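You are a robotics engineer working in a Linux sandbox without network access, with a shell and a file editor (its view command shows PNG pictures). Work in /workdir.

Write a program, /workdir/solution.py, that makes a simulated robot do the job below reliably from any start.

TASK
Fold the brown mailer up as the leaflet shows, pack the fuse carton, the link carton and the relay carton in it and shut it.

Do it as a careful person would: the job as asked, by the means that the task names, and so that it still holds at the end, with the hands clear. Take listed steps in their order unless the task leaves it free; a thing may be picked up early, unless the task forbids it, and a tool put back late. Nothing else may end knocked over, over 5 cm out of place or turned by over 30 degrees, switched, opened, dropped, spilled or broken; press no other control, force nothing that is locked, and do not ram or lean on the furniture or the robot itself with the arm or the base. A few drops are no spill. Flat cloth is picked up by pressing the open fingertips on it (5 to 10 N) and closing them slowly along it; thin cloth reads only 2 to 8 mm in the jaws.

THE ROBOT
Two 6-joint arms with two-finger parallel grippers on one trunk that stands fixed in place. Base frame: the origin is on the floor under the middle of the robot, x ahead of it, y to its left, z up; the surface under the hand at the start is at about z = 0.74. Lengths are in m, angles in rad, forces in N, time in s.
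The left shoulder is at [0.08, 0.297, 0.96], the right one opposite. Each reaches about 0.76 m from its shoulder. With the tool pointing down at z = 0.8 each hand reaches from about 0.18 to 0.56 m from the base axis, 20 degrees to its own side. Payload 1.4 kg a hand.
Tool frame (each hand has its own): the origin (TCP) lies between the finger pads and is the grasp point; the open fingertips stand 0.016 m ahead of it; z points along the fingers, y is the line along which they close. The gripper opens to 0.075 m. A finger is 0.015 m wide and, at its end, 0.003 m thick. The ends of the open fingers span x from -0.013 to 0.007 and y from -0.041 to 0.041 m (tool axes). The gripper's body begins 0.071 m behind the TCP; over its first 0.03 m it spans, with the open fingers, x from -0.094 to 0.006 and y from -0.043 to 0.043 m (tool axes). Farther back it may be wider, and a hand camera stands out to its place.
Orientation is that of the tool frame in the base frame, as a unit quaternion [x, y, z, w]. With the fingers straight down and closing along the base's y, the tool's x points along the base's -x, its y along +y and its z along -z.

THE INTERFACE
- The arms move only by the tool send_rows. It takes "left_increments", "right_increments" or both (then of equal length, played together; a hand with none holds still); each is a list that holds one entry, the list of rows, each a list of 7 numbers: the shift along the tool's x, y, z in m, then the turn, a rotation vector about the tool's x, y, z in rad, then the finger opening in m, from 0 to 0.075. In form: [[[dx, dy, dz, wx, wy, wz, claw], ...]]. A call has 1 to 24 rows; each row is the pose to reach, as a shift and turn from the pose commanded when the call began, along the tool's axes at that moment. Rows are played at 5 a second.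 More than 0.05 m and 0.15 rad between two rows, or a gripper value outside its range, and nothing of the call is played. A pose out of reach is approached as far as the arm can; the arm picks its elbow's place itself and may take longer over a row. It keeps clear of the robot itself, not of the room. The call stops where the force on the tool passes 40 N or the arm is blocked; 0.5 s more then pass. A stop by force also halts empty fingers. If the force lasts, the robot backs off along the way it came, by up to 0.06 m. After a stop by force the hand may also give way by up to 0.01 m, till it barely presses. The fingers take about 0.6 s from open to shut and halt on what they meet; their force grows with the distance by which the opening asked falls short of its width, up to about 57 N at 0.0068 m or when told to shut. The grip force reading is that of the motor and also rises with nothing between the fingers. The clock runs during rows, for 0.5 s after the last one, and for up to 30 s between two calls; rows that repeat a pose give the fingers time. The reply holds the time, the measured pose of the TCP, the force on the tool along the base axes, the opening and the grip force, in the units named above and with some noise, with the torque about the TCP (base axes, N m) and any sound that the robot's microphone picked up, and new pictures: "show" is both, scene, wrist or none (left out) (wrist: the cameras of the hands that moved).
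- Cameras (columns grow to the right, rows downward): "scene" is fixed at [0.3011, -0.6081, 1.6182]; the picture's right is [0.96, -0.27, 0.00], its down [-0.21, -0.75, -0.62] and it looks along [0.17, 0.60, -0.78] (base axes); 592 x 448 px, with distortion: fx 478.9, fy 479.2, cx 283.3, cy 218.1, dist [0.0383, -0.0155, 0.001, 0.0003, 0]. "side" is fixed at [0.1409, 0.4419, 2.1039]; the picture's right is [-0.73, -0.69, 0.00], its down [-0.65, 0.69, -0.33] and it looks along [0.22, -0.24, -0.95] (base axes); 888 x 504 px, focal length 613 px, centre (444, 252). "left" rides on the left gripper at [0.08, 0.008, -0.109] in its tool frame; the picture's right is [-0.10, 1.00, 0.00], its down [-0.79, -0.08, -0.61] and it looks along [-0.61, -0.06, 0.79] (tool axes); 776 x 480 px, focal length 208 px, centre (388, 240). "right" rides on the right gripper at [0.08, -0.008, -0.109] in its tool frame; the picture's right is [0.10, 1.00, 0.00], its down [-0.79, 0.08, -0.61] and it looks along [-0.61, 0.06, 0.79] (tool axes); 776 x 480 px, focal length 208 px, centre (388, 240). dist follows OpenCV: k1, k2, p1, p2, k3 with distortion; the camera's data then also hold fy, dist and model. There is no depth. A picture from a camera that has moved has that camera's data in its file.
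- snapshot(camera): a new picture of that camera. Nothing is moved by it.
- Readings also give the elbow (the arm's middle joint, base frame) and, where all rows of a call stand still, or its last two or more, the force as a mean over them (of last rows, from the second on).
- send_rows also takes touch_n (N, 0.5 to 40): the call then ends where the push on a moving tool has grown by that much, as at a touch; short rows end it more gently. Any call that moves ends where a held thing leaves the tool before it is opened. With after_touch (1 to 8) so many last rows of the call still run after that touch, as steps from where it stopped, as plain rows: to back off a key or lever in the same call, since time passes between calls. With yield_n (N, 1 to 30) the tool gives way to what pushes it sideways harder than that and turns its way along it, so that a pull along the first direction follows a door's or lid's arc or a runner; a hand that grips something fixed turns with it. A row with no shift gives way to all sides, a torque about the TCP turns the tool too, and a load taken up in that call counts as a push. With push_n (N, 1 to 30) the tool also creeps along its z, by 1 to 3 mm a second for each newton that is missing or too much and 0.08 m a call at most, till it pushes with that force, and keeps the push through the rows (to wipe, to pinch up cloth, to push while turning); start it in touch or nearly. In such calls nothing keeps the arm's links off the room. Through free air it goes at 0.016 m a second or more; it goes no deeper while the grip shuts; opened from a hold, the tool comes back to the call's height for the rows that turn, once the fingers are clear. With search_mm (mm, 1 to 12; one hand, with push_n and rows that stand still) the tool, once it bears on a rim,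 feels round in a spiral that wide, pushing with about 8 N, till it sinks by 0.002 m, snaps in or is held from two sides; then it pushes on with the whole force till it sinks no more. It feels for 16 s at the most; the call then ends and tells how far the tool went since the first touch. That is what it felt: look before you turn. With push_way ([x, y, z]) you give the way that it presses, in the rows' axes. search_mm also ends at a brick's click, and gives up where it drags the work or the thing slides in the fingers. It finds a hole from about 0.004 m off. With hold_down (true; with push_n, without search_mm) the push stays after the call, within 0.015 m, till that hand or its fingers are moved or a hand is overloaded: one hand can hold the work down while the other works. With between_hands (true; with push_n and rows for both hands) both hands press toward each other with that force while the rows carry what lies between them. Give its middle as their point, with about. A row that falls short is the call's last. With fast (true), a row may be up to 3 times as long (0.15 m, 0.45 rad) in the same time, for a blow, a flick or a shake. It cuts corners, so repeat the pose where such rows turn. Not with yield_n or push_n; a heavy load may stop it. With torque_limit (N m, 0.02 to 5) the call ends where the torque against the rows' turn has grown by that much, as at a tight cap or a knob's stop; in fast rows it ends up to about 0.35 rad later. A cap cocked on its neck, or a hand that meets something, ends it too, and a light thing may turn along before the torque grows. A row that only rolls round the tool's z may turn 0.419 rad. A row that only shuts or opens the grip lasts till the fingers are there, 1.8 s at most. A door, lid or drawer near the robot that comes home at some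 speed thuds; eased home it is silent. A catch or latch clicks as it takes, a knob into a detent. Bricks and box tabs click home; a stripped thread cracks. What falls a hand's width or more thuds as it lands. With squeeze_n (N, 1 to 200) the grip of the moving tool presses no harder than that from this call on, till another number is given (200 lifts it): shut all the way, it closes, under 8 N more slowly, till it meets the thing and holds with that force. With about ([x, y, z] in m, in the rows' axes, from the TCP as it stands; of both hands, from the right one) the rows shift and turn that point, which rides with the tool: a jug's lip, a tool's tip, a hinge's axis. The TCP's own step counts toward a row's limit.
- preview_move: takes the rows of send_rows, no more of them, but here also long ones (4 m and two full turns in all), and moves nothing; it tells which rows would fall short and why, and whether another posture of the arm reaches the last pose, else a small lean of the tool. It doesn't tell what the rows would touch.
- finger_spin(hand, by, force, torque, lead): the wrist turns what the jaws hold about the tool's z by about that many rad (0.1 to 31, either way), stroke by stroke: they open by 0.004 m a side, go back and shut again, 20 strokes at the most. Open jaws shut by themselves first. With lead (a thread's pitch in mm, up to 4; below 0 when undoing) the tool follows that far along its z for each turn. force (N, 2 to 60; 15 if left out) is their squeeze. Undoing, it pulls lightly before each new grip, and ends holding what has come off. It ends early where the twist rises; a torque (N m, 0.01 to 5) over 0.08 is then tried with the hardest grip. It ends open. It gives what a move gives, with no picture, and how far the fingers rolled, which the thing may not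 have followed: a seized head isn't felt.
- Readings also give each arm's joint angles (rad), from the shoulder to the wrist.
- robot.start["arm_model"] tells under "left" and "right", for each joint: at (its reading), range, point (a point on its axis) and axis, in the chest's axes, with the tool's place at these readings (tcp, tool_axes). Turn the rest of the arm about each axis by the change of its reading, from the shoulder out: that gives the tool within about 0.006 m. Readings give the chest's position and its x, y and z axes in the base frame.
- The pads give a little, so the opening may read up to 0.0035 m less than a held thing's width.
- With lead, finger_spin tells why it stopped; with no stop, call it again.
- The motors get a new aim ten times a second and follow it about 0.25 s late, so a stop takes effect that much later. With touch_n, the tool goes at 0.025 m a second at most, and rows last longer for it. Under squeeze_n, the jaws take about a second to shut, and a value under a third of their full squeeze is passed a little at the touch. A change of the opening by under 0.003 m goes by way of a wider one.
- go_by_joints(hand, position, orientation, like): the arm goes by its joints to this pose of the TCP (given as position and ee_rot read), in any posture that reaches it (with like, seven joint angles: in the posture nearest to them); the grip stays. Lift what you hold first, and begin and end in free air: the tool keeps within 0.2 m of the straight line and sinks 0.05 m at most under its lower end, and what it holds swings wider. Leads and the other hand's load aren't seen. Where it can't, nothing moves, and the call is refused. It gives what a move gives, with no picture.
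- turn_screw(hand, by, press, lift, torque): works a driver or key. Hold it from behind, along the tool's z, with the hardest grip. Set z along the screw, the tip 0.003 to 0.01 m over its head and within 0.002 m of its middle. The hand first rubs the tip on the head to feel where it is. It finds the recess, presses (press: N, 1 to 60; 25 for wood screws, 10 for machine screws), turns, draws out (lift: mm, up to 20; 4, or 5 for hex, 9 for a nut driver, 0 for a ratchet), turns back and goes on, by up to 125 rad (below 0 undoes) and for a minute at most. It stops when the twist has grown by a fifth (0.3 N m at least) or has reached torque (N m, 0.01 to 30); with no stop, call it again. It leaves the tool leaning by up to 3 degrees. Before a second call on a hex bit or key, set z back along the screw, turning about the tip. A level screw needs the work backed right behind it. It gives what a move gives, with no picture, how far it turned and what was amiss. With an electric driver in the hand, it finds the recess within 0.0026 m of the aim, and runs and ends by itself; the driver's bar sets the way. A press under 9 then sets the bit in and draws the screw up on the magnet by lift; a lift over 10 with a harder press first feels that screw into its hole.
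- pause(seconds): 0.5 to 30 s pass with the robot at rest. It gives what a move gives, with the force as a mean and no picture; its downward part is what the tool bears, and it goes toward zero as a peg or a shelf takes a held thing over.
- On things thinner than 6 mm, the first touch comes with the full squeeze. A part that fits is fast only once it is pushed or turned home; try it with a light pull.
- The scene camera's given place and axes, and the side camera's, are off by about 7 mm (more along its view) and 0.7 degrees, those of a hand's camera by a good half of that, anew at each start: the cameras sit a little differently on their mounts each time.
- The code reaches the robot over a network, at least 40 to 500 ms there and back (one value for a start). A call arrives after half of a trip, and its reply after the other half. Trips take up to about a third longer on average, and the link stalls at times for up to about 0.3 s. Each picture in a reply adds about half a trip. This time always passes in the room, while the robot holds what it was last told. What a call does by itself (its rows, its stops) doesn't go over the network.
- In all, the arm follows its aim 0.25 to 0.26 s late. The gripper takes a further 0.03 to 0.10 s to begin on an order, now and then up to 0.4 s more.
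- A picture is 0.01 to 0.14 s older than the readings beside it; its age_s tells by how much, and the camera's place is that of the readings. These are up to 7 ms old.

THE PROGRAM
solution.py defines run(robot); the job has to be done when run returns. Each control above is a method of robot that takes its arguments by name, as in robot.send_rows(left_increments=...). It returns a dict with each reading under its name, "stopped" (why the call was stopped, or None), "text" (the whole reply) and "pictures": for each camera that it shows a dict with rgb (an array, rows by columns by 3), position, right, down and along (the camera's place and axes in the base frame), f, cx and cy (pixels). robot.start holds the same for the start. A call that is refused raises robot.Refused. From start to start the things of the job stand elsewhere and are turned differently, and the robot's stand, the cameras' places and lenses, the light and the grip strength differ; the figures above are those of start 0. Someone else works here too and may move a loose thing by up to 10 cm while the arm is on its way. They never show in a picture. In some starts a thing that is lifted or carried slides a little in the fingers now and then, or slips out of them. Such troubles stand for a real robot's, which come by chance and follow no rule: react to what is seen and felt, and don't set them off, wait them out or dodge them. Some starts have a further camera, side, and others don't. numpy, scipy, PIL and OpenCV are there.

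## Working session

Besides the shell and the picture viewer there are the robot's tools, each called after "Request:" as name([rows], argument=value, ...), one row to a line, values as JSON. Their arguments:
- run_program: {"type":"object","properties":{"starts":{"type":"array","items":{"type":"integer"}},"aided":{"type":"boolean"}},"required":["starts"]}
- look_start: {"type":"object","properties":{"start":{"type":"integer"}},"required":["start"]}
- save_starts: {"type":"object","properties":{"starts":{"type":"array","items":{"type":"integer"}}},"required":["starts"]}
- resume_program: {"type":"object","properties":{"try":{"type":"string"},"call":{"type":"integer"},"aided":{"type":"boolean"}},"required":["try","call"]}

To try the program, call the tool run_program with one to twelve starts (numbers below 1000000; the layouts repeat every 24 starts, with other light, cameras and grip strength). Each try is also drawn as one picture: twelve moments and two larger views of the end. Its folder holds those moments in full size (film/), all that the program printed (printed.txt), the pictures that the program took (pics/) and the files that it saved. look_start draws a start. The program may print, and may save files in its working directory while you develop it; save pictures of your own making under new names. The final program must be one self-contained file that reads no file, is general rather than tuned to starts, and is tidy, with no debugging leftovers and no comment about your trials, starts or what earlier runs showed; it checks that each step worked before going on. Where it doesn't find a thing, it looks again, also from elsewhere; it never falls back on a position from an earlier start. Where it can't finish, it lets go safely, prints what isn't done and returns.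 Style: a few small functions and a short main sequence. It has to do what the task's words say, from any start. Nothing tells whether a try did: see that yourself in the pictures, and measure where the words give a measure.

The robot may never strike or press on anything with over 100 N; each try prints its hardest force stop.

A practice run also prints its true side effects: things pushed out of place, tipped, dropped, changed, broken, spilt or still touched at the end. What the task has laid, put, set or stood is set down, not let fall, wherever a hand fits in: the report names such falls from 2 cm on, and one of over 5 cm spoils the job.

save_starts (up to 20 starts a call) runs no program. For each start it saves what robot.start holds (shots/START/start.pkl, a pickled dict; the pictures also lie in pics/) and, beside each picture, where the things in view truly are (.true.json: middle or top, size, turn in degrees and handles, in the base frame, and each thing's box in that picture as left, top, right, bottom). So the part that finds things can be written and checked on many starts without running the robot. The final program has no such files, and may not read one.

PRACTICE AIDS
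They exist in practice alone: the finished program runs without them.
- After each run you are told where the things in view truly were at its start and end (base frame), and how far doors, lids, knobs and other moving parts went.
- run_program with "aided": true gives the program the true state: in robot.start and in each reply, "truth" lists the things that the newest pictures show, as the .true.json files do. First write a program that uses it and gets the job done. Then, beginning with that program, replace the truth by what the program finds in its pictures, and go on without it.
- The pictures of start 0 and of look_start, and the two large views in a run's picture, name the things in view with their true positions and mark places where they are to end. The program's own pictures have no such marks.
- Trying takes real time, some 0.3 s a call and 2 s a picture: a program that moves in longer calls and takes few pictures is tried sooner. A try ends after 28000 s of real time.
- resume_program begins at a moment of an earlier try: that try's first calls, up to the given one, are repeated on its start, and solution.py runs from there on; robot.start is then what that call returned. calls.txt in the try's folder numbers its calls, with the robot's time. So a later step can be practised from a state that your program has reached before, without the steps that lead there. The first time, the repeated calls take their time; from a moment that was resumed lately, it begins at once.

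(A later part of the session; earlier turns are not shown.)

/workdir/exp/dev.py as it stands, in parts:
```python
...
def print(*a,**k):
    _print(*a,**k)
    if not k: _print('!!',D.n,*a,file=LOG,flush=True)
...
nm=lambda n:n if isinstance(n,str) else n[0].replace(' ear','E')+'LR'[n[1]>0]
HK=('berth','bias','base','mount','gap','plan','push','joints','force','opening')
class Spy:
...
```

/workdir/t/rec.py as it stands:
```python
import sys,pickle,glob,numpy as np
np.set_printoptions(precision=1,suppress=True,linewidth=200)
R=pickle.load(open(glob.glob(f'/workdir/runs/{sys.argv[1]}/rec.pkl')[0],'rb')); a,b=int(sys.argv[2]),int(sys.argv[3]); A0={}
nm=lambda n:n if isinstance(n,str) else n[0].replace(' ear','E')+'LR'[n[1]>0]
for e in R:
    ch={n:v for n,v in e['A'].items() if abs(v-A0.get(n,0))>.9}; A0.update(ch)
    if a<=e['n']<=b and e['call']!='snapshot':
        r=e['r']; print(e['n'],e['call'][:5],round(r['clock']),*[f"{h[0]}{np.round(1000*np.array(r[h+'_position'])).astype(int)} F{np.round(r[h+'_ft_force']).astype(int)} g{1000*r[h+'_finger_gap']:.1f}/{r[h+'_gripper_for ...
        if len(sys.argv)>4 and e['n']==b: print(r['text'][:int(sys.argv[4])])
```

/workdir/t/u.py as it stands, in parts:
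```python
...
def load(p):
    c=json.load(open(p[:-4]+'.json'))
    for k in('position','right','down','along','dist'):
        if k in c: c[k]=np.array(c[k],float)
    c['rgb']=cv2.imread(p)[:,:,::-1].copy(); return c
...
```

```bash
cd /workdir && sed -i "s/HK=('berth','bias'/HK=('bias'/" exp/dev.py && for s in 0 1 2 3 6 7 8 10 11; do echo "--- $s"; awk '/== roll_side/{c++} c==1{print} /!!/{if(c==1)exit}' runs/062_start$s/log.txt | grep -v " look " | cut -c1-150 | sed -n '1p;4,19p'; done
```

```text
--- 0
338 == roll_side 1 659s
348 676s under r e[1 -1 -2] F[1 0 -2] g0.0  rimR=6 innerR=6 outerR=84
354 683s astride 195 r e[1 3 1] F[4 0 2] g51.5  frontER=94 rimR=42 innerR=66 outerR=90 backER=96
355 686s left l e[-1 0 -1] F[1 1 -2] g25.7 (424, 0, -90, 0) frontER=92 front=83
363 700s upright l e[-2 -1 -2] F[-2 -5 0] g2.1 (423, 2, -90, 0) rimR=45 innerR=62 outerR=89 backER=89 back=88 lid=2 tuck=4
364 703s astride 232 r e[-3 5 5] F[2 -2 3] g39.4 (424, 3, -90, 0) rimR=63 innerR=78 outerR=90
365 704s astride 248 r e[-2 2 1] F[0 2 0] g23.6 (421, 2, -90, 0) frontER=89 rimR=65 innerR=95 outerR=89
366 706s astride 260 r e[-1 1 1] F[4 -4 2] g11.9 (420, 1, -90, 0) rimR=64 innerR=112 outerR=90
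  # 367 {'stopped in row 2 (right hand)': 'the held thing left the tool; the commanded pose is now the measured one'} stopped in row 2 (right hand): t
368 709s astride 270 l e[-1 -1 -3] F[0 0 5] g2.1 (417, 0, -90, 0) rimR=61 innerR=119 back=87 tuck=5
370 712s light r e[-1 0 0] F[1 -2 0] g8.5  
371 714s slid r e[1 -2 11] F[2 -8 32] g8.5  
373 717s light r e[0 0 0] F[-3 4 1] g8.2 (418, 0, -90, 0) rimR=59 innerR=120
374 719s slid r e[1 -3 11] F[3 -8 30] g8.2 (418, 1, -90, 0) 
376 722s light r e[-1 1 -1] F[0 0 0] g9.8 (417, 1, -90, 1) rimR=58
377 724s slid r e[0 1 7] F[0 -2 17] g8.3 (417, 0, -90, 0) rimR=60 innerR=119
378 726s off r e[0 -2 -3] F[1 0 -2] g17.9 (395, 0, -90, 11) rimR=42 innerR=94 outerR=86 back=89 lid=3 tuck=11
--- 1
381 == roll_side -1 737s
391 755s under l e[-2 -1 -2] F[-2 3 -2] g0.0  innerL=6 rimL=6 outerL=84 backEL=87
397 762s astride 195 l e[0 4 3] F[-2 -2 3] g51.9  innerL=60 rimL=44 outerL=90 backEL=96
398 765s left r e[0 0 -1] F[0 0 -2] g25.6 (425, 4, -90, 0) outerL=89 front=83 backEL=94
406 780s upright r e[1 0 -2] F[0 3 6] g2.1 (425, 3, -90, 0) innerL=59 rimL=46 backEL=89 back=87 lid=2 tuck=5
407 782s astride 232 l e[2 4 4] F[-2 -3 3] g39.0  innerL=67 rimL=74
408 784s astride 248 l e[2 3 2] F[-1 -3 2] g26.4  frontEL=89 innerL=80 rimL=78
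409 784s astride 260 l e[2 2 2] F[-2 -1 -1] g15.6 (424, 4, -90, 0) innerL=92
  # 410 {'stopped in row 2 (left hand)': 'the held thing left the tool; the commanded pose is now the measured one'} stopped in row 2 (left hand): the
411 787s astride 270 l e[3 2 1] F[1 3 0] g9.4  innerL=110 rimL=69
413 790s light l e[2 2 1] F[1 0 1] g9.3  
414 792s slid l e[1 5 5] F[0 -1 6] g9.4  innerL=106 rimL=74
416 795s light l e[1 0 0] F[0 -2 0] g8.7 (423, 5, -90, 0) innerL=108 rimL=72
417 797s slid l e[-1 -1 11] F[-2 -7 28] g8.7 (423, 5, -91, 0) outerL=90
419 800s light l e[0 -1 -1] F[0 -1 -1] g9.3 (422, 6, -90, 1) innerL=111 rimL=69
420 802s slid l e[0 1 4] F[0 -1 6] g9.1 (422, 6, -90, 0) innerL=108 rimL=72
421 804s off l e[-1 -2 -2] F[1 3 -1] g17.3 (403, 5, -90, 0) innerL=67 rimL=42 outerL=73 backEL=88 back=81 tuck=9
--- 2
305 == roll_side -1 669s
315 689s under l e[-2 -1 -2] F[-2 -1 2] g0.1  outerL=83 rimL=7 innerL=6
321 696s astride 195 l e[1 4 3] F[-1 -3 2] g53.8  outerL=90 backEL=97 rimL=47 innerL=57
322 700s left r e[0 0 -2] F[-2 2 -3] g25.4  innerL=59 front=82
330 716s upright r e[1 0 -2] F[2 -3 3] g2.1 (426, 5, -90, 0) outerL=89 backEL=90 rimL=48 tuck=4 innerL=58 back=88 lid=2
331 718s astride 232 l e[1 5 3] F[-1 1 2] g38.8 (426, 4, -90, 0) rimL=72 innerL=70
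332 719s astride 248 l e[1 1 1] F[0 1 -1] g26.2 (423, 5, -90, 0) outerL=88 rimL=74 innerL=83 frontEL=89
333 720s astride 260 l e[1 0 0] F[-2 -2 0] g14.9 (421, 5, -90, 1) rimL=76 innerL=95
334 722s astride 270 l e[0 -1 0] F[0 -2 -1] g8.9 (420, 6, -90, 1) outerL=90 rimL=70 tuck=5 innerL=110 back=87
336 725s light l e[0 0 0] F[0 0 1] g9.0 (420, 6, -90, 0) 
337 726s slid l e[-1 1 10] F[-3 -8 25] g9.1  rimL=73 innerL=107
339 730s light l e[0 -2 -1] F[1 2 -1] g8.6 (415, 6, -90, 3) rimL=68 tuck=6 innerL=112 lid=4
340 732s slid l e[-2 -2 9] F[-4 -9 26] g9.0 (416, 6, -91, 0) rimL=70 innerL=110 back=85 lid=2
342 735s light l e[-1 -1 -2] F[1 2 -2] g8.2 (414, 6, -90, 3) rimL=66 innerL=114 back=87
343 737s slid l e[-2 -3 10] F[-2 -6 28] g8.2 (415, 6, -90, 0) tuck=7 lid=-0
344 739s off l e[-2 -3 -2] F[2 4 -4] g17.7 (389, 11, -90, 17) outerL=88 rimL=54 tuck=14 innerL=101 back=91 lid=6
346 743s p10 l e[0 -3 -2] F[0 -3 9] g8.1 (390, 4, -91, 17) outerL=90 rimL=60 innerL=119
--- 3
350 == roll_side -1 774s
360 795s under l e[-1 -2 -2] F[-2 -1 0] g0.0  outerL=84 rimL=6 innerL=6
366 803s astride 195 l e[0 3 2] F[-3 3 2] g51.2  backEL=96 outerL=90 rimL=44 innerL=62
367 806s left r e[0 1 -1] F[0 -1 -2] g25.7 (424, -3, -90, 0) front=83
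375 823s upright r e[0 1 -3] F[1 -2 2] g2.1 (424, -4, -90, 0) lid=2 backEL=90 tuck=5 back=87 outerL=89 rimL=47 innerL=60
376 825s astride 232 l e[1 3 4] F[-3 -1 4] g37.5 (424, -5, -89, 0) outerL=90 rimL=68 innerL=75
377 827s astride 248 l e[0 0 0] F[-1 -2 2] g24.0 (421, -4, -89, 0) back=86 outerL=89 innerL=93 frontEL=89
378 828s astride 260 l e[0 0 0] F[-1 0 -1] g14.0 (420, -5, -89, 1) rimL=70 innerL=103
  # 379 {'stopped in row 2 (left hand)': 'the held thing left the tool; the commanded pose is now the measured one'} stopped in row 2 (left hand): the
380 831s astride 270 l e[0 -1 0] F[2 3 1] g9.5 (418, -4, -90, 0) tuck=6 outerL=90 rimL=66 innerL=114
382 835s light l e[1 -1 0] F[-2 -1 0] g9.1  back=86
383 837s slid l e[0 2 3] F[-1 -1 7] g9.2  rimL=67 innerL=113
385 841s light l e[-1 -1 -2] F[1 1 -3] g9.0 (415, -3, -90, 2) back=87 rimL=62 innerL=117
386 843s slid l e[-1 1 3] F[0 -1 8] g9.3 (415, -3, -90, 0) lid=0 tuck=7 rimL=64 innerL=115
388 846s light l e[-1 -2 -1] F[1 -1 -1] g8.9 (411, -3, -90, 4) lid=3 rimL=61 innerL=119
389 848s slid l e[-1 0 3] F[0 -2 9] g9.1 (411, -3, -90, 0) lid=-0 tuck=8 back=86 rimL=64 innerL=116
390 851s off l e[-2 -3 -2] F[1 1 -1] g17.8 (402, -4, -90, 0) lid=2 backEL=86 tuck=10 back=82 outerL=58 rimL=38 innerL=72 frontEL=88
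--- 6
--- 7
348 == roll_side -1 674s
358 691s under l e[0 -2 -1] F[-2 0 -1] g0.1  rimL=7 outerL=84 innerL=6
364 698s astride 195 l e[-1 3 2] F[-1 2 0] g51.0 (427, -5, -90, 0) rimL=43 outerL=90 frontEL=94 innerL=63 backEL=96
365 700s left r e[1 0 -1] F[0 0 -1] g25.9 (427, -6, -90, 0) rimL=42 frontEL=94 innerL=67 backEL=95 front=83
373 715s upright r e[1 0 -3] F[1 2 4] g1.8 (425, -8, -91, 0) rimL=45 outerL=89 innerL=65 backEL=89 back=88 lid=2 tuck=4
374 717s astride 232 l e[2 3 4] F[-1 1 3] g39.1 (425, -9, -90, 0) rimL=60 outerL=90 innerL=81
375 719s astride 248 l e[0 1 0] F[1 1 0] g22.6 (423, -9, -90, 0) outerL=89 frontEL=89 innerL=102 back=87
376 720s astride 260 l e[1 0 0] F[0 -2 -1] g18.2 (421, -8, -91, 0) rimL=58 innerL=110 tuck=5
  # 377 {'stopped in row 2 (left hand)': 'the held thing left the tool; the commanded pose is now the measured one'} stopped in row 2 (left hand): the
  # 378 {'stopped in row 1 (left hand)': 'the held thing left the tool; the commanded pose is now the measured one'} stopped in row 1 (left hand): the
379 723s astride 270 l e[1 -1 -1] F[-1 -2 -1] g8.9 (420, -8, -91, 1) rimL=60 outerL=90 innerL=119
381 727s light l e[0 0 -1] F[0 -2 0] g8.9 (420, -8, -91, 0) 
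382 728s slid l e[0 3 3] F[-1 -3 7] g9.3  
384 732s light l e[0 -2 0] F[2 4 -2] g8.9 (415, -7, -90, 5) rimL=58 innerL=121 back=89 tuck=6
385 734s slid l e[0 -1 2] F[-2 -3 9] g9.2 (416, -7, -91, 0) rimL=60 innerL=119 lid=-4 tuck=8
387 737s light l e[1 -1 -3] F[1 1 -2] g9.7 (413, -7, -90, 5) rimL=58 innerL=121 lid=2 tuck=7
388 739s slid l e[-1 0 2] F[-1 -3 4] g9.3 (413, -7, -91, 0) rimL=60 innerL=120 lid=-5 tuck=9
--- 8
322 == roll_side 1 694s
332 714s under r e[0 -1 -1] F[0 2 -1] g0.0  outerR=84 rimR=6 innerR=6
338 722s astride 195 r e[1 4 1] F[1 -3 2] g51.5 (425, -3, -89, 0) outerR=90 rimR=43 innerR=64 backER=95
  # 339 {'stopped in row 3 (right hand)': 'the held thing left the tool; the commanded pose is now the measured one'} stopped in row 3 (right hand): t
340 726s left l e[0 -1 -2] F[1 0 -2] g25.6 (425, -1, -89, 0) outerR=89 front=83 backER=93
348 742s upright l e[-1 2 -1] F[-1 -4 5] g2.0 (424, -1, -89, 0) rimR=46 innerR=62 backER=89 back=86 lid=2 tuck=6
349 744s astride 232 r e[-1 3 3] F[0 1 2] g36.5 (424, 0, -89, 0) frontER=90 outerR=88 rimR=63 innerR=82
350 746s astride 248 r e[-3 1 2] F[-2 2 -1] g26.9 (422, -1, -89, 0) rimR=58 innerR=97 back=86
351 747s astride 260 r e[-2 0 0] F[-3 2 -1] g16.7 (420, -1, -89, 0) outerR=90 rimR=60 innerR=111 tuck=7
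  # 352 {'stopped in row 2 (right hand)': 'the held thing left the tool; the commanded pose is now the measured one'} stopped in row 2 (right hand): t
353 750s astride 270 l e[-1 2 -1] F[1 4 7] g1.9 (418, -2, -89, 0) innerR=119
355 753s light r e[-1 -1 0] F[0 -3 0] g9.0  back=85
356 755s slid r e[0 2 5] F[0 -2 8] g9.2 (419, -2, -89, 0) 
358 758s light r e[-2 0 -1] F[-1 1 -2] g10.2 (418, -2, -89, 2) rimR=56 innerR=121 back=87 tuck=8
359 761s slid r e[-1 2 4] F[1 -2 6] g8.7 (418, -2, -89, 0) rimR=59 lid=-1
361 764s light r e[0 -1 0] F[-1 1 0] g9.4 (416, -2, -89, 4) rimR=58 lid=2
362 766s slid r e[0 1 3] F[1 -2 8] g9.3 (417, -3, -89, 0) rimR=60 innerR=120 lid=-3 tuck=9
--- 10
306 == roll_side -1 629s
316 647s under l e[-2 -1 -2] F[-1 -1 -1] g0.0  innerL=5 rimL=6 outerL=83
322 654s astride 195 l e[-1 4 1] F[-2 -4 4] g49.6  innerL=68 rimL=42 outerL=89 backEL=93
323 657s left r e[1 0 -1] F[-1 0 -2] g25.5 (416, -5, -90, 0) innerL=64 rimL=45 outerL=87 front=83 backEL=88
331 672s upright r e[2 0 -1] F[-1 2 7] g2.2  innerL=63 rimL=46 backEL=89 back=88 lid=2 tuck=4
332 675s astride 232 l e[2 5 2] F[-1 1 2] g38.9  innerL=75 rimL=68 outerL=90
333 676s astride 248 l e[1 4 0] F[-2 0 -2] g22.4 (415, -6, -90, 1) frontEL=89 innerL=92 rimL=70 outerL=89
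334 677s astride 260 l e[2 3 1] F[-1 -4 1] g18.2 (415, -6, -90, 0) innerL=100 rimL=68
335 678s astride 270 l e[2 2 0] F[-1 -1 0] g9.0 (414, -5, -90, 0) innerL=111 rimL=69 outerL=90
337 681s light l e[1 2 0] F[-1 -1 0] g9.2  back=86
338 683s slid l e[1 5 5] F[-1 -2 12] g9.3  innerL=109 rimL=71
340 686s light l e[-1 0 -2] F[1 0 -2] g8.5 (411, -3, -90, 2) innerL=113 rimL=67 lid=5
341 688s slid l e[-2 0 9] F[-4 -7 27] g9.1 (412, -3, -90, 0) innerL=110 rimL=70 lid=3
343 691s light l e[-1 -1 -2] F[0 -1 -1] g9.0 (410, -2, -90, 2) lid=5 tuck=6
344 693s slid l e[-1 1 3] F[-2 -2 10] g9.1 (411, -2, -91, 0) back=85 lid=3
345 696s off l e[-1 -1 -2] F[2 2 1] g17.8 (395, -1, -90, 0) innerL=67 rimL=40 outerL=65 backEL=87 back=82 lid=2 tuck=9
347 699s p10 l e[-1 -1 -2] F[-1 -1 9] g0.0  innerL=74 rimL=42 outerL=56 backEL=88
--- 11
304 == roll_side 1 717s
314 740s under r e[1 0 -1] F[1 0 -3] g0.1 (429, 4, -90, 0) backER=87 outerR=84 rimR=6 innerR=6
320 748s astride 195 r e[0 3 2] F[2 1 3] g52.2  backER=95 outerR=90 rimR=41 innerR=69
321 752s left l e[0 -1 -1] F[1 0 0] g25.8 (428, 9, -90, 0) backER=88 outerR=87 rimR=44 innerR=64 front=82
329 770s upright l e[-1 1 -2] F[1 4 5] g2.1  backER=89 rimR=45 lid=2 back=87 tuck=5
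330 773s astride 232 r e[-3 4 3] F[1 -1 2] g42.0  frontER=91 outerR=88 rimR=62 innerR=77
331 775s astride 248 r e[-3 3 1] F[0 0 0] g24.0 (428, 10, -90, 0) frontER=89 rimR=59 innerR=100
332 776s astride 260 r e[-3 2 1] F[0 -2 0] g18.8 (427, 9, -90, 0) outerR=89 innerR=108
  # 333 {'stopped in row 2 (right hand)': 'the held thing left the tool; the commanded pose is now the measured one'} stopped in row 2 (right hand): t
334 780s astride 270 l e[0 1 -3] F[0 3 6] g2.1 (425, 8, -90, 0) outerR=90 innerR=120
336 783s light r e[-2 1 0] F[-1 1 1] g9.7  rimR=58
337 785s slid r e[0 -1 10] F[3 -9 30] g8.5  rimR=60
339 789s light r e[-2 0 -1] F[-2 2 -1] g9.3 (424, 8, -90, 1) rimR=58 innerR=121
340 791s slid r e[-1 2 4] F[-1 -2 8] g9.1 (424, 8, -90, 0) rimR=60 innerR=119
342 795s light r e[-1 0 -1] F[-1 1 0] g8.7 (422, 7, -90, 2) rimR=59 innerR=120 tuck=6
343 797s slid r e[0 2 4] F[1 -2 8] g9.0 (423, 7, -90, 0) rimR=60 lid=-0 innerR=119
344 800s off r e[1 -2 -2] F[-2 3 0] g18.1 (408, 8, -90, 0) backER=86 outerR=58 rimR=33 lid=1 innerR=76 back=83 tuck=9
```

```bash
cd /workdir && grep -h calibrated runs/062_start*/log.txt | cut -c1-150; echo; grep -v locate runs/062_start4/log.txt | cut -c1-140 | sed -n '2,100p' | grep -v " look .*\]  *$" | head -70
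```

```text
57 calibrated (3419, np.float64(0.32)) [ 401.5  110.2 -115.5] (402, 108, -116, 0) [ 2.9  0.7 -0.9] [-4.6  1.4  1.2]
57 calibrated (3716, np.float64(0.25)) [408.8  47.7 -85.1] (408, 50, -85, 0) [-3.3 -0.2 -1.8] [ 1.  -0.7 -2.6]
57 calibrated (3447, np.float64(0.25)) [449.8 -82.2 -64.4] (446, -85, -64, 0) [-2.5  0.4  2.6] [-0.5 -0.8  3.4]
57 calibrated (3478, np.float64(0.3)) [472.   15.  170.7] (480, 16, 171, 0) [ 3.3  0.3 -1.1] [ 2.3  2.3 -2.5]
57 calibrated (2989, np.float64(0.29)) [ 465.4 -163.5   35.8] (465, -159, 36, 0) [-1.5  1.2  0.1] [ 0.9 -0.6  2.7]
57 calibrated (3262, np.float64(0.32)) [ 526.  -142.4   86.3] (526, -142, 86, 0) [-2.  -0.6 -0.4] [-0.9  2.2 -0.4]
57 calibrated (3766, np.float64(0.3)) [523.2 -52.8 144.4] (526, -55, 145, 0) [-1.7 -2.2 -2.8] [ 2.  -2.  -1.1]
57 calibrated (3491, np.float64(0.33)) [521.9  49.6  74.8] (525, 57, 75, 0) [-0.6 -2.8  4.5] [ 1.9  0.9 -1.5]
57 calibrated (3725, np.float64(0.3)) [ 485.8  103.9 -146.3] (479, 99, -147, 0) [-3.7 -1.4  2.7] [-0.9 -0.7  0.7]
57 calibrated (3634, np.float64(0.32)) [371.8 -49.9 -87. ] (374, -50, -87, 0) [ 1.1 -0.4  0.6] [3.4 0.4 0.1]
57 calibrated (3607, np.float64(0.3)) [ 416.4  -90.5 -111.5] (417, -91, -111, 0) [-0.8 -1.  -0.2] [-1.2 -1.1 -3.9]
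57 calibrated (3339, np.float64(0.32)) [506.5  -0.7 155. ] (512, -4, 155, 0) [ 2.6  0.6 -1.4] [-0.3  1.   1.3]

57 calibrated (3766, np.float64(0.3)) [523.2 -52.8 144.4] (526, -55, 145, 0) [-1.7 -2.2 -2.8] [ 2.  -2.  -1.1]
57 == park  fuse carton 96s
70 118s picked fuse carton l e[2 0 -2] F[0 0 -3] g33.8 (526, -55, 145, 0) 
72 125s down l e[0 1 1] F[-2 -2 4] g33.8  
73 == park  link carton 128s
86 147s picked link carton r e[1 1 -2] F[-8 -4 -2] g39.9  
88 153s down r e[3 3 -1] F[5 2 3] g39.9  
89 == park  relay carton 156s
102 176s picked relay carton l e[1 0 0] F[0 0 -3] g34.8  
104 183s down l e[0 2 0] F[-2 -2 6] g34.8  
105 == line_up  -1 186s
114 208s drag 12 aimed [420.  38.] 144 l e[0 2 -1] F[0 0 -2] g0.0 (449, 10, 144, 0) 
123 228s drag 12 aimed [399.  39.] -176 l e[1 0 -1] F[0 0 -1] g0.0 (399, 28, 154, 0) 
132 248s drag 12 aimed [404.  38.] -177 l e[1 1 -1] F[0 0 -1] g0.0 (386, 33, 156, 0) 
141 268s drag 12 aimed [405.  38.] -178 l e[0 0 -2] F[0 -1 -1] g0.0 (385, 34, 157, 0) 
150 288s drag 12 aimed [405.  38.] -178 l e[1 1 -1] F[3 0 -1] g0.0 (385, 35, 158, 0) 
159 307s drag 12 aimed [405.  38.] -178 l e[1 0 -1] F[-6 1 1] g0.0 (383, 35, 158, 0) 
168 325s drag 12 aimed [405.  38.] -178 l e[1 1 -1] F[1 0 -1] g0.0 (384, 35, 159, 0) 
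177 344s drag 12 aimed [405.  38.] -178 l e[1 1 -1] F[0 0 -1] g0.0 (384, 36, 160, 0) 
186 363s drag 12 aimed [405.  38.] -178 l e[1 1 -1] F[-2 0 -2] g0.0 (384, 36, 161, 0) 
!! 186 line_up: the blank does not follow the fingers
207 405s drag 12 aimed [405.  38.] -178 l e[0 1 -1] F[3 -1 -1] g0.1 (386, 36, 162, 0) 
216 424s drag 12 aimed [405.  38.] -178 l e[1 0 -2] F[-2 0 -2] g0.1 (386, 37, 164, 0) 
225 442s drag 12 aimed [405.  38.] -178 l e[0 0 -1] F[0 -1 -1] g0.1 (387, 37, 165, 0) 
234 460s drag 12 aimed [405.  38.] -179 l e[0 1 0] F[1 -1 -1] g0.1 (389, 36, 167, 0) 
243 478s drag 12 aimed [405.  38.] -179 l e[0 1 -1] F[0 0 -2] g0.1 (390, 36, 168, 0) 
252 496s drag 12 aimed [405.  38.] -179 l e[1 0 -1] F[2 1 -1] g0.1 (391, 36, 169, 0) 
260 512s drag 12 aimed [404.  38.] -179 l e[1 0 -1] F[-2 0 -1] g0.1 (391, 36, 170, 0) 
268 527s drag 12 aimed [404.  38.] -179 l e[0 1 -1] F[1 -1 -1] g0.1 (393, 36, 171, 0) 
277 546s drag 12 aimed [404.  38.] -179 l e[1 1 -1] F[-1 0 -1] g0.1 (394, 35, 172, 0) 
!! 277 line_up: the blank does not follow the fingers
297 583s drag 12 aimed [404.  38.] -179 l e[1 1 -1] F[2 0 0] g0.2 (395, 35, 173, 0) 
305 597s drag 12 aimed [404.  38.] -179 l e[0 0 0] F[1 0 -2] g0.2 (397, 36, 175, 0) 
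310 == raise_front  -1 605s
317 616s span press 16 l e[5 -3 -1] F[5 -3 19] g69.7 (397, 34, 175, 0) 
319 619s span closed l e[6 -4 -2] F[4 -3 22] g68.6  
321 623s span 52 inside 13 g -23.1 l e[5  4 -10] F[2 -1 9] g39.6  
333 642s span press 15 l e[4 -4 -1] F[4 -4 20] g69.4  
335 645s span closed l e[4 -3 -2] F[2 -3 21] g66.3 (397, 35, 175, 0) 
337 650s span 52 inside 8 g -31.1 l e[5  5 -12] F[2 -4 8] g31.6  
349 668s span press 14 l e[3 -4 -1] F[4 -3 21] g69.2 (396, 36, 175, 0) 
351 671s span closed l e[3 -3 -2] F[2 -3 21] g63.4 (397, 36, 175, 0) 
353 677s span 52 inside 7 g -54.6 l e[6  9 -19] F[-3 5 1] g8.1 (396, 38, 175, 0) 
365 696s span press 16 l e[4 -4 -1] F[3 -2 19] g69.1  
367 699s span closed l e[4 -4 -2] F[3 -3 21] g64.7 (396, 39, 175, 0) 
369 705s span 52 inside 8 g -46.6 l e[4  9 -17] F[-3 5 6] g16.1 (396, 40, 175, 0) 
381 724s span press 15 l e[3 -4 -1] F[3 -1 20] g68.8  
383 727s span closed l e[3 -3 -2] F[4 -3 19] g63.8  
385 732s span 52 inside 7 g -45.6 l e[7  7 -18] F[1 -4 7] g17.1 (396, 43, 175, 0) 
!! 390 raise_front: the edge stays on the table
406 767s span press 15 l e[4 -4 -1] F[4 -4 20] g69.8 (396, 43, 176, 0) 
  # 408 {'stopped in row 2 (left hand)': 'the force on the tool passed its limit at 40 N (the readings are from after the stop); the command
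!! 408 raise_front: stopped in row 2 (left hand): the force on the tool passed its limit at 40 N (the readings are from after the stop); the
424 796s span press 12 l e[5 -4 -2] F[4 -6 23] g69.8 (396, 42, 175, 0) 
426 798s span closed l e[4 -3 -2] F[4 -3 19] g61.5 (397, 42, 175, 0) 
428 803s span 50 inside 5 g -31.4 l e[4  4 -12] F[-3 3 5] g31.3 (396, 45, 176, 0) 
440 822s span press 10 l e[5 -4 -2] F[5 -3 25] g69.8 (396, 47, 176, 0) 
442 824s span closed l e[4 -2 -1] F[3 -4 22] g62.1 (396, 48, 176, 0) 
444 830s span 52 inside 6 g -59.1 l e[7  5 -18] F[-1 0 1] g3.6 (396, 51, 176, 0) 
```

```bash
cd /workdir && cut -c1-150 runs/062_start6/log.txt | sed -n '18,60p'; echo; grep -v locate runs/062_start7/log.txt | cut -c1-150 | sed -n '3,14p'; grep -h "BAD" runs/062_start*/log.txt | wc -l
```

```text
94    locate relay 3 (620, 388, 755, -73, 0) [ 1. -2.  3.]
94    locate fuse  3 (522, 379, 754, -180, 0) [ 2. -2. -1.]
94    locate link  3 (520, -389, 752, 179, 0) [-4.  2. -2.]
97    locate relay 1 (620, 388, 755, -73, 0) [ 8. -3. -1.]
102 161s picked relay carton l e[1 -1 -2] F[-1 0 -1] g0.0  
!! 102 park: the relay carton is not in the fingers
111    look 730 0.49 [ 0. -0.  0.]   
116    locate relay 3 (668, 311, 755, -76, 0) [ 1. -3.  4.]
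116    locate fuse  3 (522, 379, 754, -180, 0) [ 2. -2. -1.]
116    locate link  3 (520, -389, 752, 179, 0) [-2. -8. -1.]
119    locate relay 1 (668, 311, 755, -76, 0) None
!! 119 park: the relay carton is no longer there
128    look 733 0.37 [-0. -0.  0.]   
133    locate relay 3 (668, 311, 755, -76, 0) [ 1. -3.  3.]
133    locate fuse  3 (522, 379, 754, -180, 0) [ 2. -2. -1.]
133    locate link  3 (520, -389, 752, 179, 0) [-1.  1.  1.]
136    locate relay 1 (668, 311, 755, -76, 0) None
!! 136 park: the relay carton is no longer there
145    look 729 0.41 [-0. -0.  0.]   
150    locate relay 3 (668, 311, 755, -76, 0) [ 1. -3.  4.]
150    locate fuse  3 (522, 379, 754, -180, 0) [ 2. -2. -1.]
150    locate link  3 (520, -389, 752, 179, 0) [-2.  2. -2.]
153    locate relay 1 (668, 311, 755, -76, 0) [ 3. -1.  0.]
158 247s picked relay carton l e[1 1 -2] F[-2 0 -1] g0.0  
!! 158 park: the relay carton is not in the fingers
!! 163 Stopped, as park keeps going wrong. Not done: folding the mailer up, packing the cartons, shutting the mailer.
END 163 258s real 329s (479, 99, -147, 0) {'fuse carton': (522, 379, 754, -180, 0), 'link carton': (520, -389, 752, 179, 0), 'relay carton': (701, 305

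57 == park  fuse carton 68s
  # 66 {'stopped in row 7 (left hand)': 'the force on the tool passed its limit at 45 N (the readings are from after the stop); the commanded pose is 
!! 66 park: stopped in row 7 (left hand): the force on the tool passed its limit at 45 N (the readings are from after the stop); the commanded pose is
75    look 892 0.43 [-1. -1. -0.]   
88 102s picked fuse carton l e[0 0 0] F[0 0 -3] g33.5 (374, -50, -87, 0) 
90 108s down l e[2 -2 0] F[1 -6 3] g33.5  
91 == park  link carton 110s
104 123s picked link carton r e[-1 -1 -1] F[-1 1 -3] g39.7  
106 127s down r e[-1 -1 0] F[0 -6 4] g39.7  
107 == park  relay carton 130s
120 145s picked relay carton l e[1 -2 -2] F[2 9 -2] g34.8  
122 150s down l e[-1 0 1] F[2 -5 5] g34.8  
20
```

```bash
cd /workdir && python3 t/rec.py 062_start6 94 102 | cut -c1-120; python3 t/rec.py 062_start7 63 66 700 | cut -c1-700 | head -8; ls runs/062_start6/pics | sed -n '55,75p' | tr '\n' ' '; python3 - <<'E'
import pickle
R=pickle.load(open('/workdir/runs/062_start6/rec.pkl','rb'))
for e in R:
    if 93<=e['n']<=103 or 152<=e['n']<=159: print(e['n'],e['call'],e['K'].get('relay carton'),list(e['pics']),e['r'].get('left_joint angles'))
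E
head -3 runs/062_start4/log.txt; head -12 runs/062_start7/log.txt | cut -c1-100
```

```text
95 send_ 150 l[615 384 836] F[8 2 1] g59.5/0 r[ 293 -374  962] F[ 2 -1  1] g59.6/0 (479, 99, -147, 0) 
96 pause 151 l[615 384 835] F[8 1 0] g59.5/0 r[ 293 -374  962] F[2 0 0] g59.6/0 (479, 99, -147, 0) 
98 send_ 155 l[623 383 768] F[-8 -1  1] g59.5/0 r[ 293 -374  962] F[2 0 0] g59.6/0 (479, 99, -147, 0) 
99 send_ 159 l[623 382 766] F[ 0 -1  0] g0.0/0 r[ 293 -374  962] F[1 0 0] g59.6/0 (479, 99, -147, 0) 
100 send_ 161 l[623 383 804] F[ 1  0 -1] g0.0/0 r[ 293 -373  962] F[1 0 0] g59.6/0 (479, 99, -147, 0) 
63 send_ 76 l[297 297 840] F[-2  1  0] g57.6/0 r[ 304 -376  964] F[2 0 1] g59.9/0 (374, -50, -87, 0) 
64 pause 77 l[297 297 840] F[1 0 1] g57.6/0 r[ 304 -376  964] F[0 0 1] g59.9/0 (374, -50, -87, 0) 
66 send_ 79 l[297 296 784] F[-2 -1  6] g57.6/0 r[ 304 -376  964] F[0 0 0] g59.9/0 (374, -50, -87, 0) 
clock: 79.3
left_position: [0.2969, 0.2963, 0.7843]
left_ee_rot: [0.524, 0.847, -0.04, 0.079]
left_ft_force: [-1.9, -0.9, 5.9]
left_moment: [-0.03, 0.11, 0.03]
079_left.json 079_left.png 084_scene.json 084_scene.png 085_left.json 085_left.png 092_scene.json 092_scene.png 093_left.json 093_left.png 094_right.json 094_right.png 097_right.json 097_right.png 102_scene.json 102_scene.png 103_right.json 103_right.png 110_scene.json 110_scene.png 111_left.json 93 snapshot (620, 388, 755, -73, 0) ['left'] None
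94 snapshot (620, 388, 755, -73, 0) ['right'] None
95 send_rows (620, 388, 755, -73, 0) [] [-0.098, 1.147, 0.0, 0.641, 1.121, 1.492, -1.363]
96 pause (620, 388, 755, -73, 0) [] [-0.098, 1.147, 0.0, 0.644, 1.115, 1.492, -1.363]
97 snapshot (620, 388, 755, -73, 0) ['left'] None
98 send_rows (668, 311, 755, -76, 0) [] [-0.098, 1.234, 0.0, 0.737, 0.937, 1.473, -1.424]
99 send_rows (668, 311, 755, -76, 0) [] [-0.096, 1.23, 0.0, 0.756, 0.92, 1.475, -1.431]
100 send_rows (668, 311, 755, -76, 0) [] [-0.098, 1.201, 0.0, 0.66, 1.047, 1.475, -1.431]
101 snapshot (668, 311, 755, -76, 0) ['scene'] None
102 snapshot (668, 311, 755, -76, 0) ['left'] None
103 send_rows (668, 311, 755, -76, 0) [] [-0.098, 1.204, 0.0, 0.649, 1.056, 1.475, -1.431]
152 pause (668, 311, 755, -76, 0) [] [-0.044, 1.248, 0.0, 0.492, 0.99, 1.253, -1.121]
153 snapshot (668, 311, 755, -76, 0) ['left'] None
154 send_rows (696, 308, 755, -78, 0) [] [-0.105, 1.237, 0.0, 0.806, 0.545, 0.993, -1.223]
155 send_rows (702, 306, 755, -73, 0) [] [-0.105, 1.239, 0.0, 0.806, 0.579, 1.005, -1.211]
156 send_rows (701, 305, 755, -73, 0) [] [-0.105, 1.201, 0.0, 0.757, 0.731, 1.026, -1.208]
157 snapshot (701, 305, 755, -73, 0) ['scene'] None
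158 snapshot (701, 305, 755, -73, 0) ['left'] None
159 send_rows (701, 305, 755, -73, 0) [] [-0.105, 1.21, 0.0, 0.73, 0.754, 1.028, -1.211]
0 == survey  0s
57 calibrated (3766, np.float64(0.3)) [523.2 -52.8 144.4] (526, -55, 145, 0) [-1.7 -2.2 -2.8] [ 2.  -2.  -1.1]
57 == park  fuse carton 96s
0 == survey  0s
57 calibrated (3634, np.float64(0.32)) [371.8 -49.9 -87. ] (374, -50, -87, 0) [ 1.1 -0.4  0.6] [3.4 
57 == park  fuse carton 68s
62    locate fuse  3 (298, 295, 754, -63, 0) [-1. -1.  2.]
62    locate link  3 (342, -398, 752, 152, 0) [ 2.  2. -1.]
62    locate relay 3 (579, 190, 755, 87, 0) [-3. -1.  1.]
65    locate fuse  1 (298, 295, 754, -63, 0) [-1. -2. -0.]
  # 66 {'stopped in row 7 (left hand)': 'the force on the tool passed its limit at 45 N (the reading
!! 66 park: stopped in row 7 (left hand): the force on the tool passed its limit at 45 N (the readin
75    look 892 0.43 [-1. -1. -0.]   
80    locate fuse  3 (283, 242, 754, -60, 0) [-0. -0.  1.]
80    locate link  3 (342, -398, 752, 152, 0) [ 2.  2. -1.]
```

```bash
cd /workdir && for s in 0 1 2 3 5 7 8 9 10 11; do echo "--- $s"; grep -E "drag|span [0-9]|span press|== raise" runs/062_start$s/log.txt | sed -E 's/^[0-9]+ //; s/ [lr] e\[[^]]*\] F\[[^]]*\] g0\.[0-9]//; s/drag ([0-9]+) aimed/d\1/' | cut -c1-100 | awk '/span press/{printf "%s %s %s%s%s|",$4,$5,$9,$10,$11; next} /span/{print $3,$5,$7,$NF; next} /d[0-9]+ /{printf "%s; ",substr($0,index($0,"d")); next} {print ""}'; done 2>&1 | grep -v '^$' | cut -c1-700
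```

```text
--- 0
d12 [359.   3.] -116 (368, 26, -115, 0) ; d7 [385.  40.] -154 (369, 42, -142, 0) ; d12 [407.  36.] 176 (374, 41, -169, 0) ; d12 [406.  37.] 179 (380, 40, -172, 0) ; d12 [405.  37.] 179 (384, 40, -174, 0) ; 
20 l F[0112]|52 14 -21.2 front=15
20 l F[0011]|38 14 -3.8 front=55
14 r F[6420]|52 7 -25.8 tuck=14
16 r F[4219]|38 6 -4.9 tuck=56
--- 1
d6 [398.  -4.] -43 (393, 9, -58, 0) ; d7 [397. -25.] -23 (390, -22, -32, 0) ; d12 [404. -38.] 3 (385, -37, -10, 0) ; d12 [405. -38.] 1 (385, -37, -8, 0) ; d12 [405. -38.] 1 (386, -37, -7, 0) ; d12 [405. -38.] 1  ; 
20 r F[0114]|52 13 -57.5 0)
20 r F[-2013]|52 13 -35.9 front=6
20 r F[-1-311]|47 14 -14.6 front=16
20 r F[-2-312]|38 14 -4.5 front=57
20 l F[-2315]|52 8 -14.7 tuck=15
17 l F[-3218]|37 9 -4.0 tuck=56
--- 2
d12 [426. -16.] 36 (427, -37, 35, 0) ; d12 [400. -37.] -4 (398, -32, 13, 0) ; d12 [403. -38.] -1 (396, -32, 7, 0) ; 
20 r F[-3-214]|52 8 -4.3 front=54
20 l F[-1313]|52 7 -21.4 tuck=16
16 l F[-3-119]|37 6 -3.8 tuck=56
--- 3
d12 [440.  19.] 86 (452, -15, 86, 0) ; d8 [424. -39.] 26 (427, -29, 39, 0) ; d12 [400. -38.] -4 (378, -39, 26, 0) ; d12 [405. -37.] -3 (378, -40, 23, 0) ; d12 [405. -37.] -2 (379, -40, 19, 0) ; d12 [405. -37.] -2 (383, -39, 14, 0) ; d12 [405. -38.] -1 (388, -37, 8, 0) ; d12 [404. -38.] -1 (399, -37, 4, 0) ; 
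20 r F[-2-115]|52 15 -14.6 front=16
20 r F[-1014]|38 15 -4.5 front=57
14 l F[-5321]|52 6 -5.3 tuck=55
--- 5
d12 [439. -10.] 75 (463, 16, 76, 0) ; d7 [431. -27.] 30 (441, -4, 42, 0) ; d12 [399. -39.] -4 (385, -31, 31, 0) ; d12 [405. -37.] -3 (380, -33, 29, 0) ; d12 [405. -37.] -3 (379, -34, 27, 0) ; d12 [406. -37.] -3 (379, -35, 26, 0) ; d12 [406. -37.] -3 (380, -35, 24, 0) ; d12 [406. -37.] -2 (381, -36, 23, 0) ; d12 [405. -37.] -2 (381, -36, 22, 0) ; d12 [406. -37.] -2 (382, -36, 20, 0) ; d12 [405. -37.] -2 (383, -36, 18, 0) ; d12 [405. -37.] -2 (385, -35, 15, 0) ; d12 [405. -38.] -1 (388, -33, 12, 0) ; d12 [405. -38.] -1 (391, -31, 9, 0) ; d12 [404. -38.] -1 (396, -31, 7, 0) ; d12 [404. -38.] -1 (398, -32, 5, 0) ; 
17 r F[-2-218]|52 10 -18.9 front=12
17 r F[-2-118]|42 7 -4.8 front=57
20 l F[-4113]|52 9 -57.1 tuck=16
20 l F[-1214]|35 8 -3.7 tuck=55
--- 7
d6 [379. -53.] -44 (376, -61, -56, 0) ; d7 [388. -52.] -22 (385, -61, -31, 0) ; d12 [405. -35.] 3 (386, -45, -8, 0) ; d12 [405. -37.] 1 (394, -43, -5, 0) ; 
18 r F[-1217]|52 14 -16.9 front=13
20 r F[-3-213]|35 15 -2.5 front=50
19 l F[-1316]|52 8 -25.1 tuck=17
19 l F[-2116]|36 6 -4.3 tuck=56
--- 8
d12 [356.  20.] -112 (367, -11, -113, 0) ; d7 [384.  25.] -153 (374, 22, -142, 0) ; d12 [406.  38.] 176 (390, 39, -174, 0) ; 
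20 l F[1-115]|52 13 -13.9 front=16
20 l F[2-115]|39 12 -4.1 front=56
20 r F[1214]|52 9 -49.4 tuck=16
20 r F[2110]|35 9 -1.4 tuck=56
--- 9
d11 [423.  34.] 154 (449, 22, 155, 0) ; d12 [399.  39.] -177 (416, 32, 169, 0) ; d12 [402.  38.] -179 (412, 32, 172, 0) ; d12 [403.  38.] -179 (410, 33, 173, 0) ; 
17 l F[3-318]|52 7 -22.3 front=12
16 l F[2-319]|40 7 -4.0 front=56
20 r F[1214]|52 8 -4.9 tuck=54
--- 10
d12 [354.  -5.] -65 (368, -28, -65, 0) ; d7 [387. -38.] -26 (377, -49, -35, 0) ; d12 [405. -36.] 3 (384, -46, -7, 0) ; 
20 r F[-3-314]|52 16 -50.1 front=15
19 r F[-2-216]|37 15 -3.4 front=54
17 l F[-4318]|52 6 -4.6 tuck=55
--- 11
d12 [396.  40.] -179 (427, 33, 176, 0) ; 
19 l F[0016]|52 11 -15.4 front=14
19 l F[4-216]|38 15 -3.3 front=56
20 r F[-1111]|52 10 -27.5 tuck=9
20 r F[3113]|46 13 -4.9 tuck=58
```

```bash
cd /workdir && for s in 0 1 2 3 4 5 7 8 9 10 11; do grep -E "span " runs/062_start$s/log.txt | sed -E 's/^[0-9]+ [0-9]+s span //; s/\([^)]*\)//; s/ +/ /g' | paste - - - | sed -E "s/^/$s /; s/\t/|/g; s/closed . e\[[^]]*\] //; s/ [lr] e\[[^]]*\] F\[[^]]*\] g[0-9.]+ *([a-z=0-9]*)$/ \1/" | cut -c1-120; done; ls runs/062_start6/pics | grep -E "^1(19|53)"
```

```text
0 press 20 l e[4 -4 -3] F[0 1 12] g69.6 |F[2 -1 21] g67.5 |52 inside 14 g -21.2 front=15
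0 press 20 l e[3 -4 -3] F[0 0 11] g67.9 |F[2 -2 17] g66.9 |38 inside 14 g -3.8 front=55
0 press 14 r e[3 3 -1] F[6 4 20] g63.2 |F[4 3 20] g60.1 |52 inside 7 g -25.8 tuck=14
0 press 16 r e[3 3 -1] F[4 2 19] g62.7 |F[5 3 22] g58.5 |38 inside 6 g -4.9 tuck=56
1 press 20 r e[-4 -3 -3] F[0 1 14] g69.7 |F[-4 -3 22] g68.7 |52 inside 13 g -57.5 
1 press 20 r e[-3 -3 -3] F[-2 0 13] g69.2 |F[-4 -5 22] g68.1 |52 inside 13 g -35.9 front=6
1 press 20 r e[-3 -3 -3] F[-1 -3 11] g69.2 |F[-2 -1 20] g68.4 |47 inside 14 g -14.6 front=16
1 press 20 r e[-4 -4 -3] F[-2 -3 12] g68.0 |F[-3 -3 22] g66.9 |38 inside 14 g -4.5 front=57
1 press 20 l e[-4 3 -2] F[-2 3 15] g64.5 |F[-3 3 23] g62.6 |52 inside 8 g -14.7 tuck=15
1 press 17 l e[-4 3 -2] F[-3 2 18] g62.8 |F[-4 4 23] g60.0 |37 inside 9 g -4.0 tuck=56
2 press 20 r e[-4 -4 -3] F[-3 -2 14] g69.0 |F[-3 -2 24] g63.9 |52 inside 8 g -4.3 front=54
2 press 20 l e[-3 3 -1] F[-1 3 13] g63.3 |F[-5 3 24] g60.3 |52 inside 7 g -21.4 tuck=16
2 press 16 l e[-4 4 -2] F[-3 -1 19] g62.9 |F[-5 1 19] g55.2 |37 inside 6 g -3.8 tuck=56
3 press 20 r e[-3 -4 -3] F[-2 -1 15] g69.4 |F[-5 -2 22] g68.4 |52 inside 15 g -14.6 front=16
3 press 20 r e[-3 -4 -3] F[-1 0 14] g68.6 |F[-4 -2 22] g67.8 |38 inside 15 g -4.5 front=57
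3 press 14 l e[-4 3 -2] F[-5 3 21] g63.5 |F[-5 3 20] g59.0 |52 inside 6 g -5.3 tuck=55
4 press 16 l e[5 -3 -1] F[5 -3 19] g69.7 |F[4 -3 22] g68.6 |52 inside 13 g -23.1 
4 press 15 l e[4 -4 -1] F[4 -4 20] g69.4 |F[2 -3 21] g66.3 |52 inside 8 g -31.1 
4 press 14 l e[3 -4 -1] F[4 -3 21] g69.2 |F[2 -3 21] g63.4 |52 inside 7 g -54.6 
4 press 16 l e[4 -4 -1] F[3 -2 19] g69.1 |F[3 -3 21] g64.7 |52 inside 8 g -46.6 
4 press 15 l e[3 -4 -1] F[3 -1 20] g68.8 |F[4 -3 19] g63.8 |52 inside 7 g -45.6 
4 press 15 l e[4 -4 -1] F[4 -4 20] g69.8 |press 12 l e[5 -4 -2] F[4 -6 23] g69.8 |F[4 -3 19] g61.5 
4 50 inside 5 g -31.4 l e[4 4 -12] F[-3 3 5] g31.3 |press 10 l e[5 -4 -2] F[5 -3 25] g69.8 |F[3 -4 22] g62.1 
4 52 inside 6 g -59.1 l e[7 5 -18] F[-1 0 1] g3.6 |press 10 l e[5 -4 -2] F[4 -3 25] g69.6 |F[5 -5 20] g61.8 
4 52 inside 6 g -30.6 l e[5 4 -11] F[3 -4 6] g32.1 |press 11 l e[5 -4 -2] F[3 -3 24] g69.5 |F[5 -4 19] g61.8 
4 52 inside 6 g -43.2 l e[5 6 -16] F[2 -2 3] g19.5 |press 12 l e[4 -5 -1] F[5 -3 23] g69.7 |F[5 -2 24] g61.7 
4 52 inside 6 g -40.5 l e[5 5 -15] F[2 -3 4] g22.2 |press 11 l e[5 -4 -2] F[6 -2 24] g69.7 |F[3 -4 21] g62.5 
4 51 inside 6 g -27.8 l e[4 3 -10] F[-2 4 5] g34.9 |press 12 l e[5 -3 -2] F[4 -3 23] g69.3 |F[4 -3 24] g61.6 
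4 52 inside 6 g -28.5 l e[3 3 -10] F[-5 3 5] g34.2 front=2|press 12 l e[6 -4 -1] F[2 -3 23] g69.3 |F[6 -3 26] g61.4 
4 50 inside 5 g -33.9 l e[4 5 -13] F[1 -1 6] g28.8 front=6|press 11 l e[5 -4 -2] F[6 -3 24] g69.2 |
5 press 17 r e[-4 -4 -2] F[-2 -2 18] g69.1 |F[-4 -3 22] g67.2 |52 inside 10 g -18.9 front=12
5 press 17 r e[-4 -4 -2] F[-2 -1 18] g68.9 |F[-3 -1 23] g63.4 |42 inside 7 g -4.8 front=57
5 press 20 l e[-4 3 -2] F[-4 1 13] g64.3 |F[-5 4 23] g61.8 |52 inside 9 g -57.1 tuck=16
5 press 20 l e[-4 2 -2] F[-1 2 14] g61.6 |F[-5 5 24] g59.7 |35 inside 8 g -3.7 tuck=55
7 press 18 r e[-3 -3 -3] F[-1 2 17] g69.6 |F[-2 -2 18] g68.4 |52 inside 14 g -16.9 front=13
7 press 20 r e[-4 -3 -4] F[-3 -2 13] g67.6 |F[-2 -1 19] g67.0 |35 inside 15 g -2.5 front=50
7 press 19 l e[-4 2 -1] F[-1 3 16] g64.0 |F[-3 3 21] g63.2 |52 inside 8 g -25.1 tuck=17
7 press 19 l e[-2 3 -1] F[-2 1 16] g62.1 |F[-4 2 25] g57.1 |36 inside 6 g -4.3 tuck=56
8 press 20 l e[4 -3 -2] F[1 -1 15] g69.2 |F[4 -3 23] g68.5 |52 inside 13 g -13.9 front=16
8 press 20 l e[3 -3 -2] F[2 -1 15] g68.7 |F[4 -4 23] g67.7 |39 inside 12 g -4.1 front=56
8 press 20 r e[3 3 -2] F[1 2 14] g63.9 |F[4 3 21] g62.5 |52 inside 9 g -49.4 tuck=16
8 press 20 r e[4 2 -2] F[2 1 10] g62.1 |F[3 4 19] g61.0 |35 inside 9 g -1.4 tuck=56
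9 press 17 l e[3 -4 -1] F[3 -3 18] g70.0 |F[5 -2 23] g64.3 |52 inside 7 g -22.3 front=12
9 press 16 l e[2 -4 -1] F[2 -3 19] g68.3 |F[2 0 20] g61.8 |40 inside 7 g -4.0 front=56
9 press 20 r e[4 3 -2] F[1 2 14] g63.5 |F[3 4 25] g61.8 |52 inside 8 g -4.9 tuck=54
10 press 20 r e[-3 -3 -3] F[-3 -3 14] g69.2 |F[-4 -4 23] g68.7 |52 inside 16 g -50.1 front=15
10 press 19 r e[-3 -3 -3] F[-2 -2 16] g68.2 |F[-1 -4 21] g67.1 |37 inside 15 g -3.4 front=54
10 press 17 l e[-4 3 -2] F[-4 3 18] g64.3 |F[-5 1 23] g58.2 |52 inside 6 g -4.6 tuck=55
11 press 19 l e[5 -3 -2] F[0 0 16] g70.1 |F[4 -2 24] g67.4 |52 inside 11 g -15.4 front=14
11 press 19 l e[5 -3 -3] F[4 -2 16] g67.7 |F[2 -1 24] g67.3 |38 inside 15 g -3.3 front=56
11 press 20 r e[3 4 -2] F[-1 1 11] g63.7 |F[1 2 21] g63.3 |52 inside 10 g -27.5 tuck=9
11 press 20 r e[4 2 -3] F[3 1 13] g64.0 |F[4 2 22] g62.9 |46 inside 13 g -4.9 tuck=58
153_left.json
153_left.png
```

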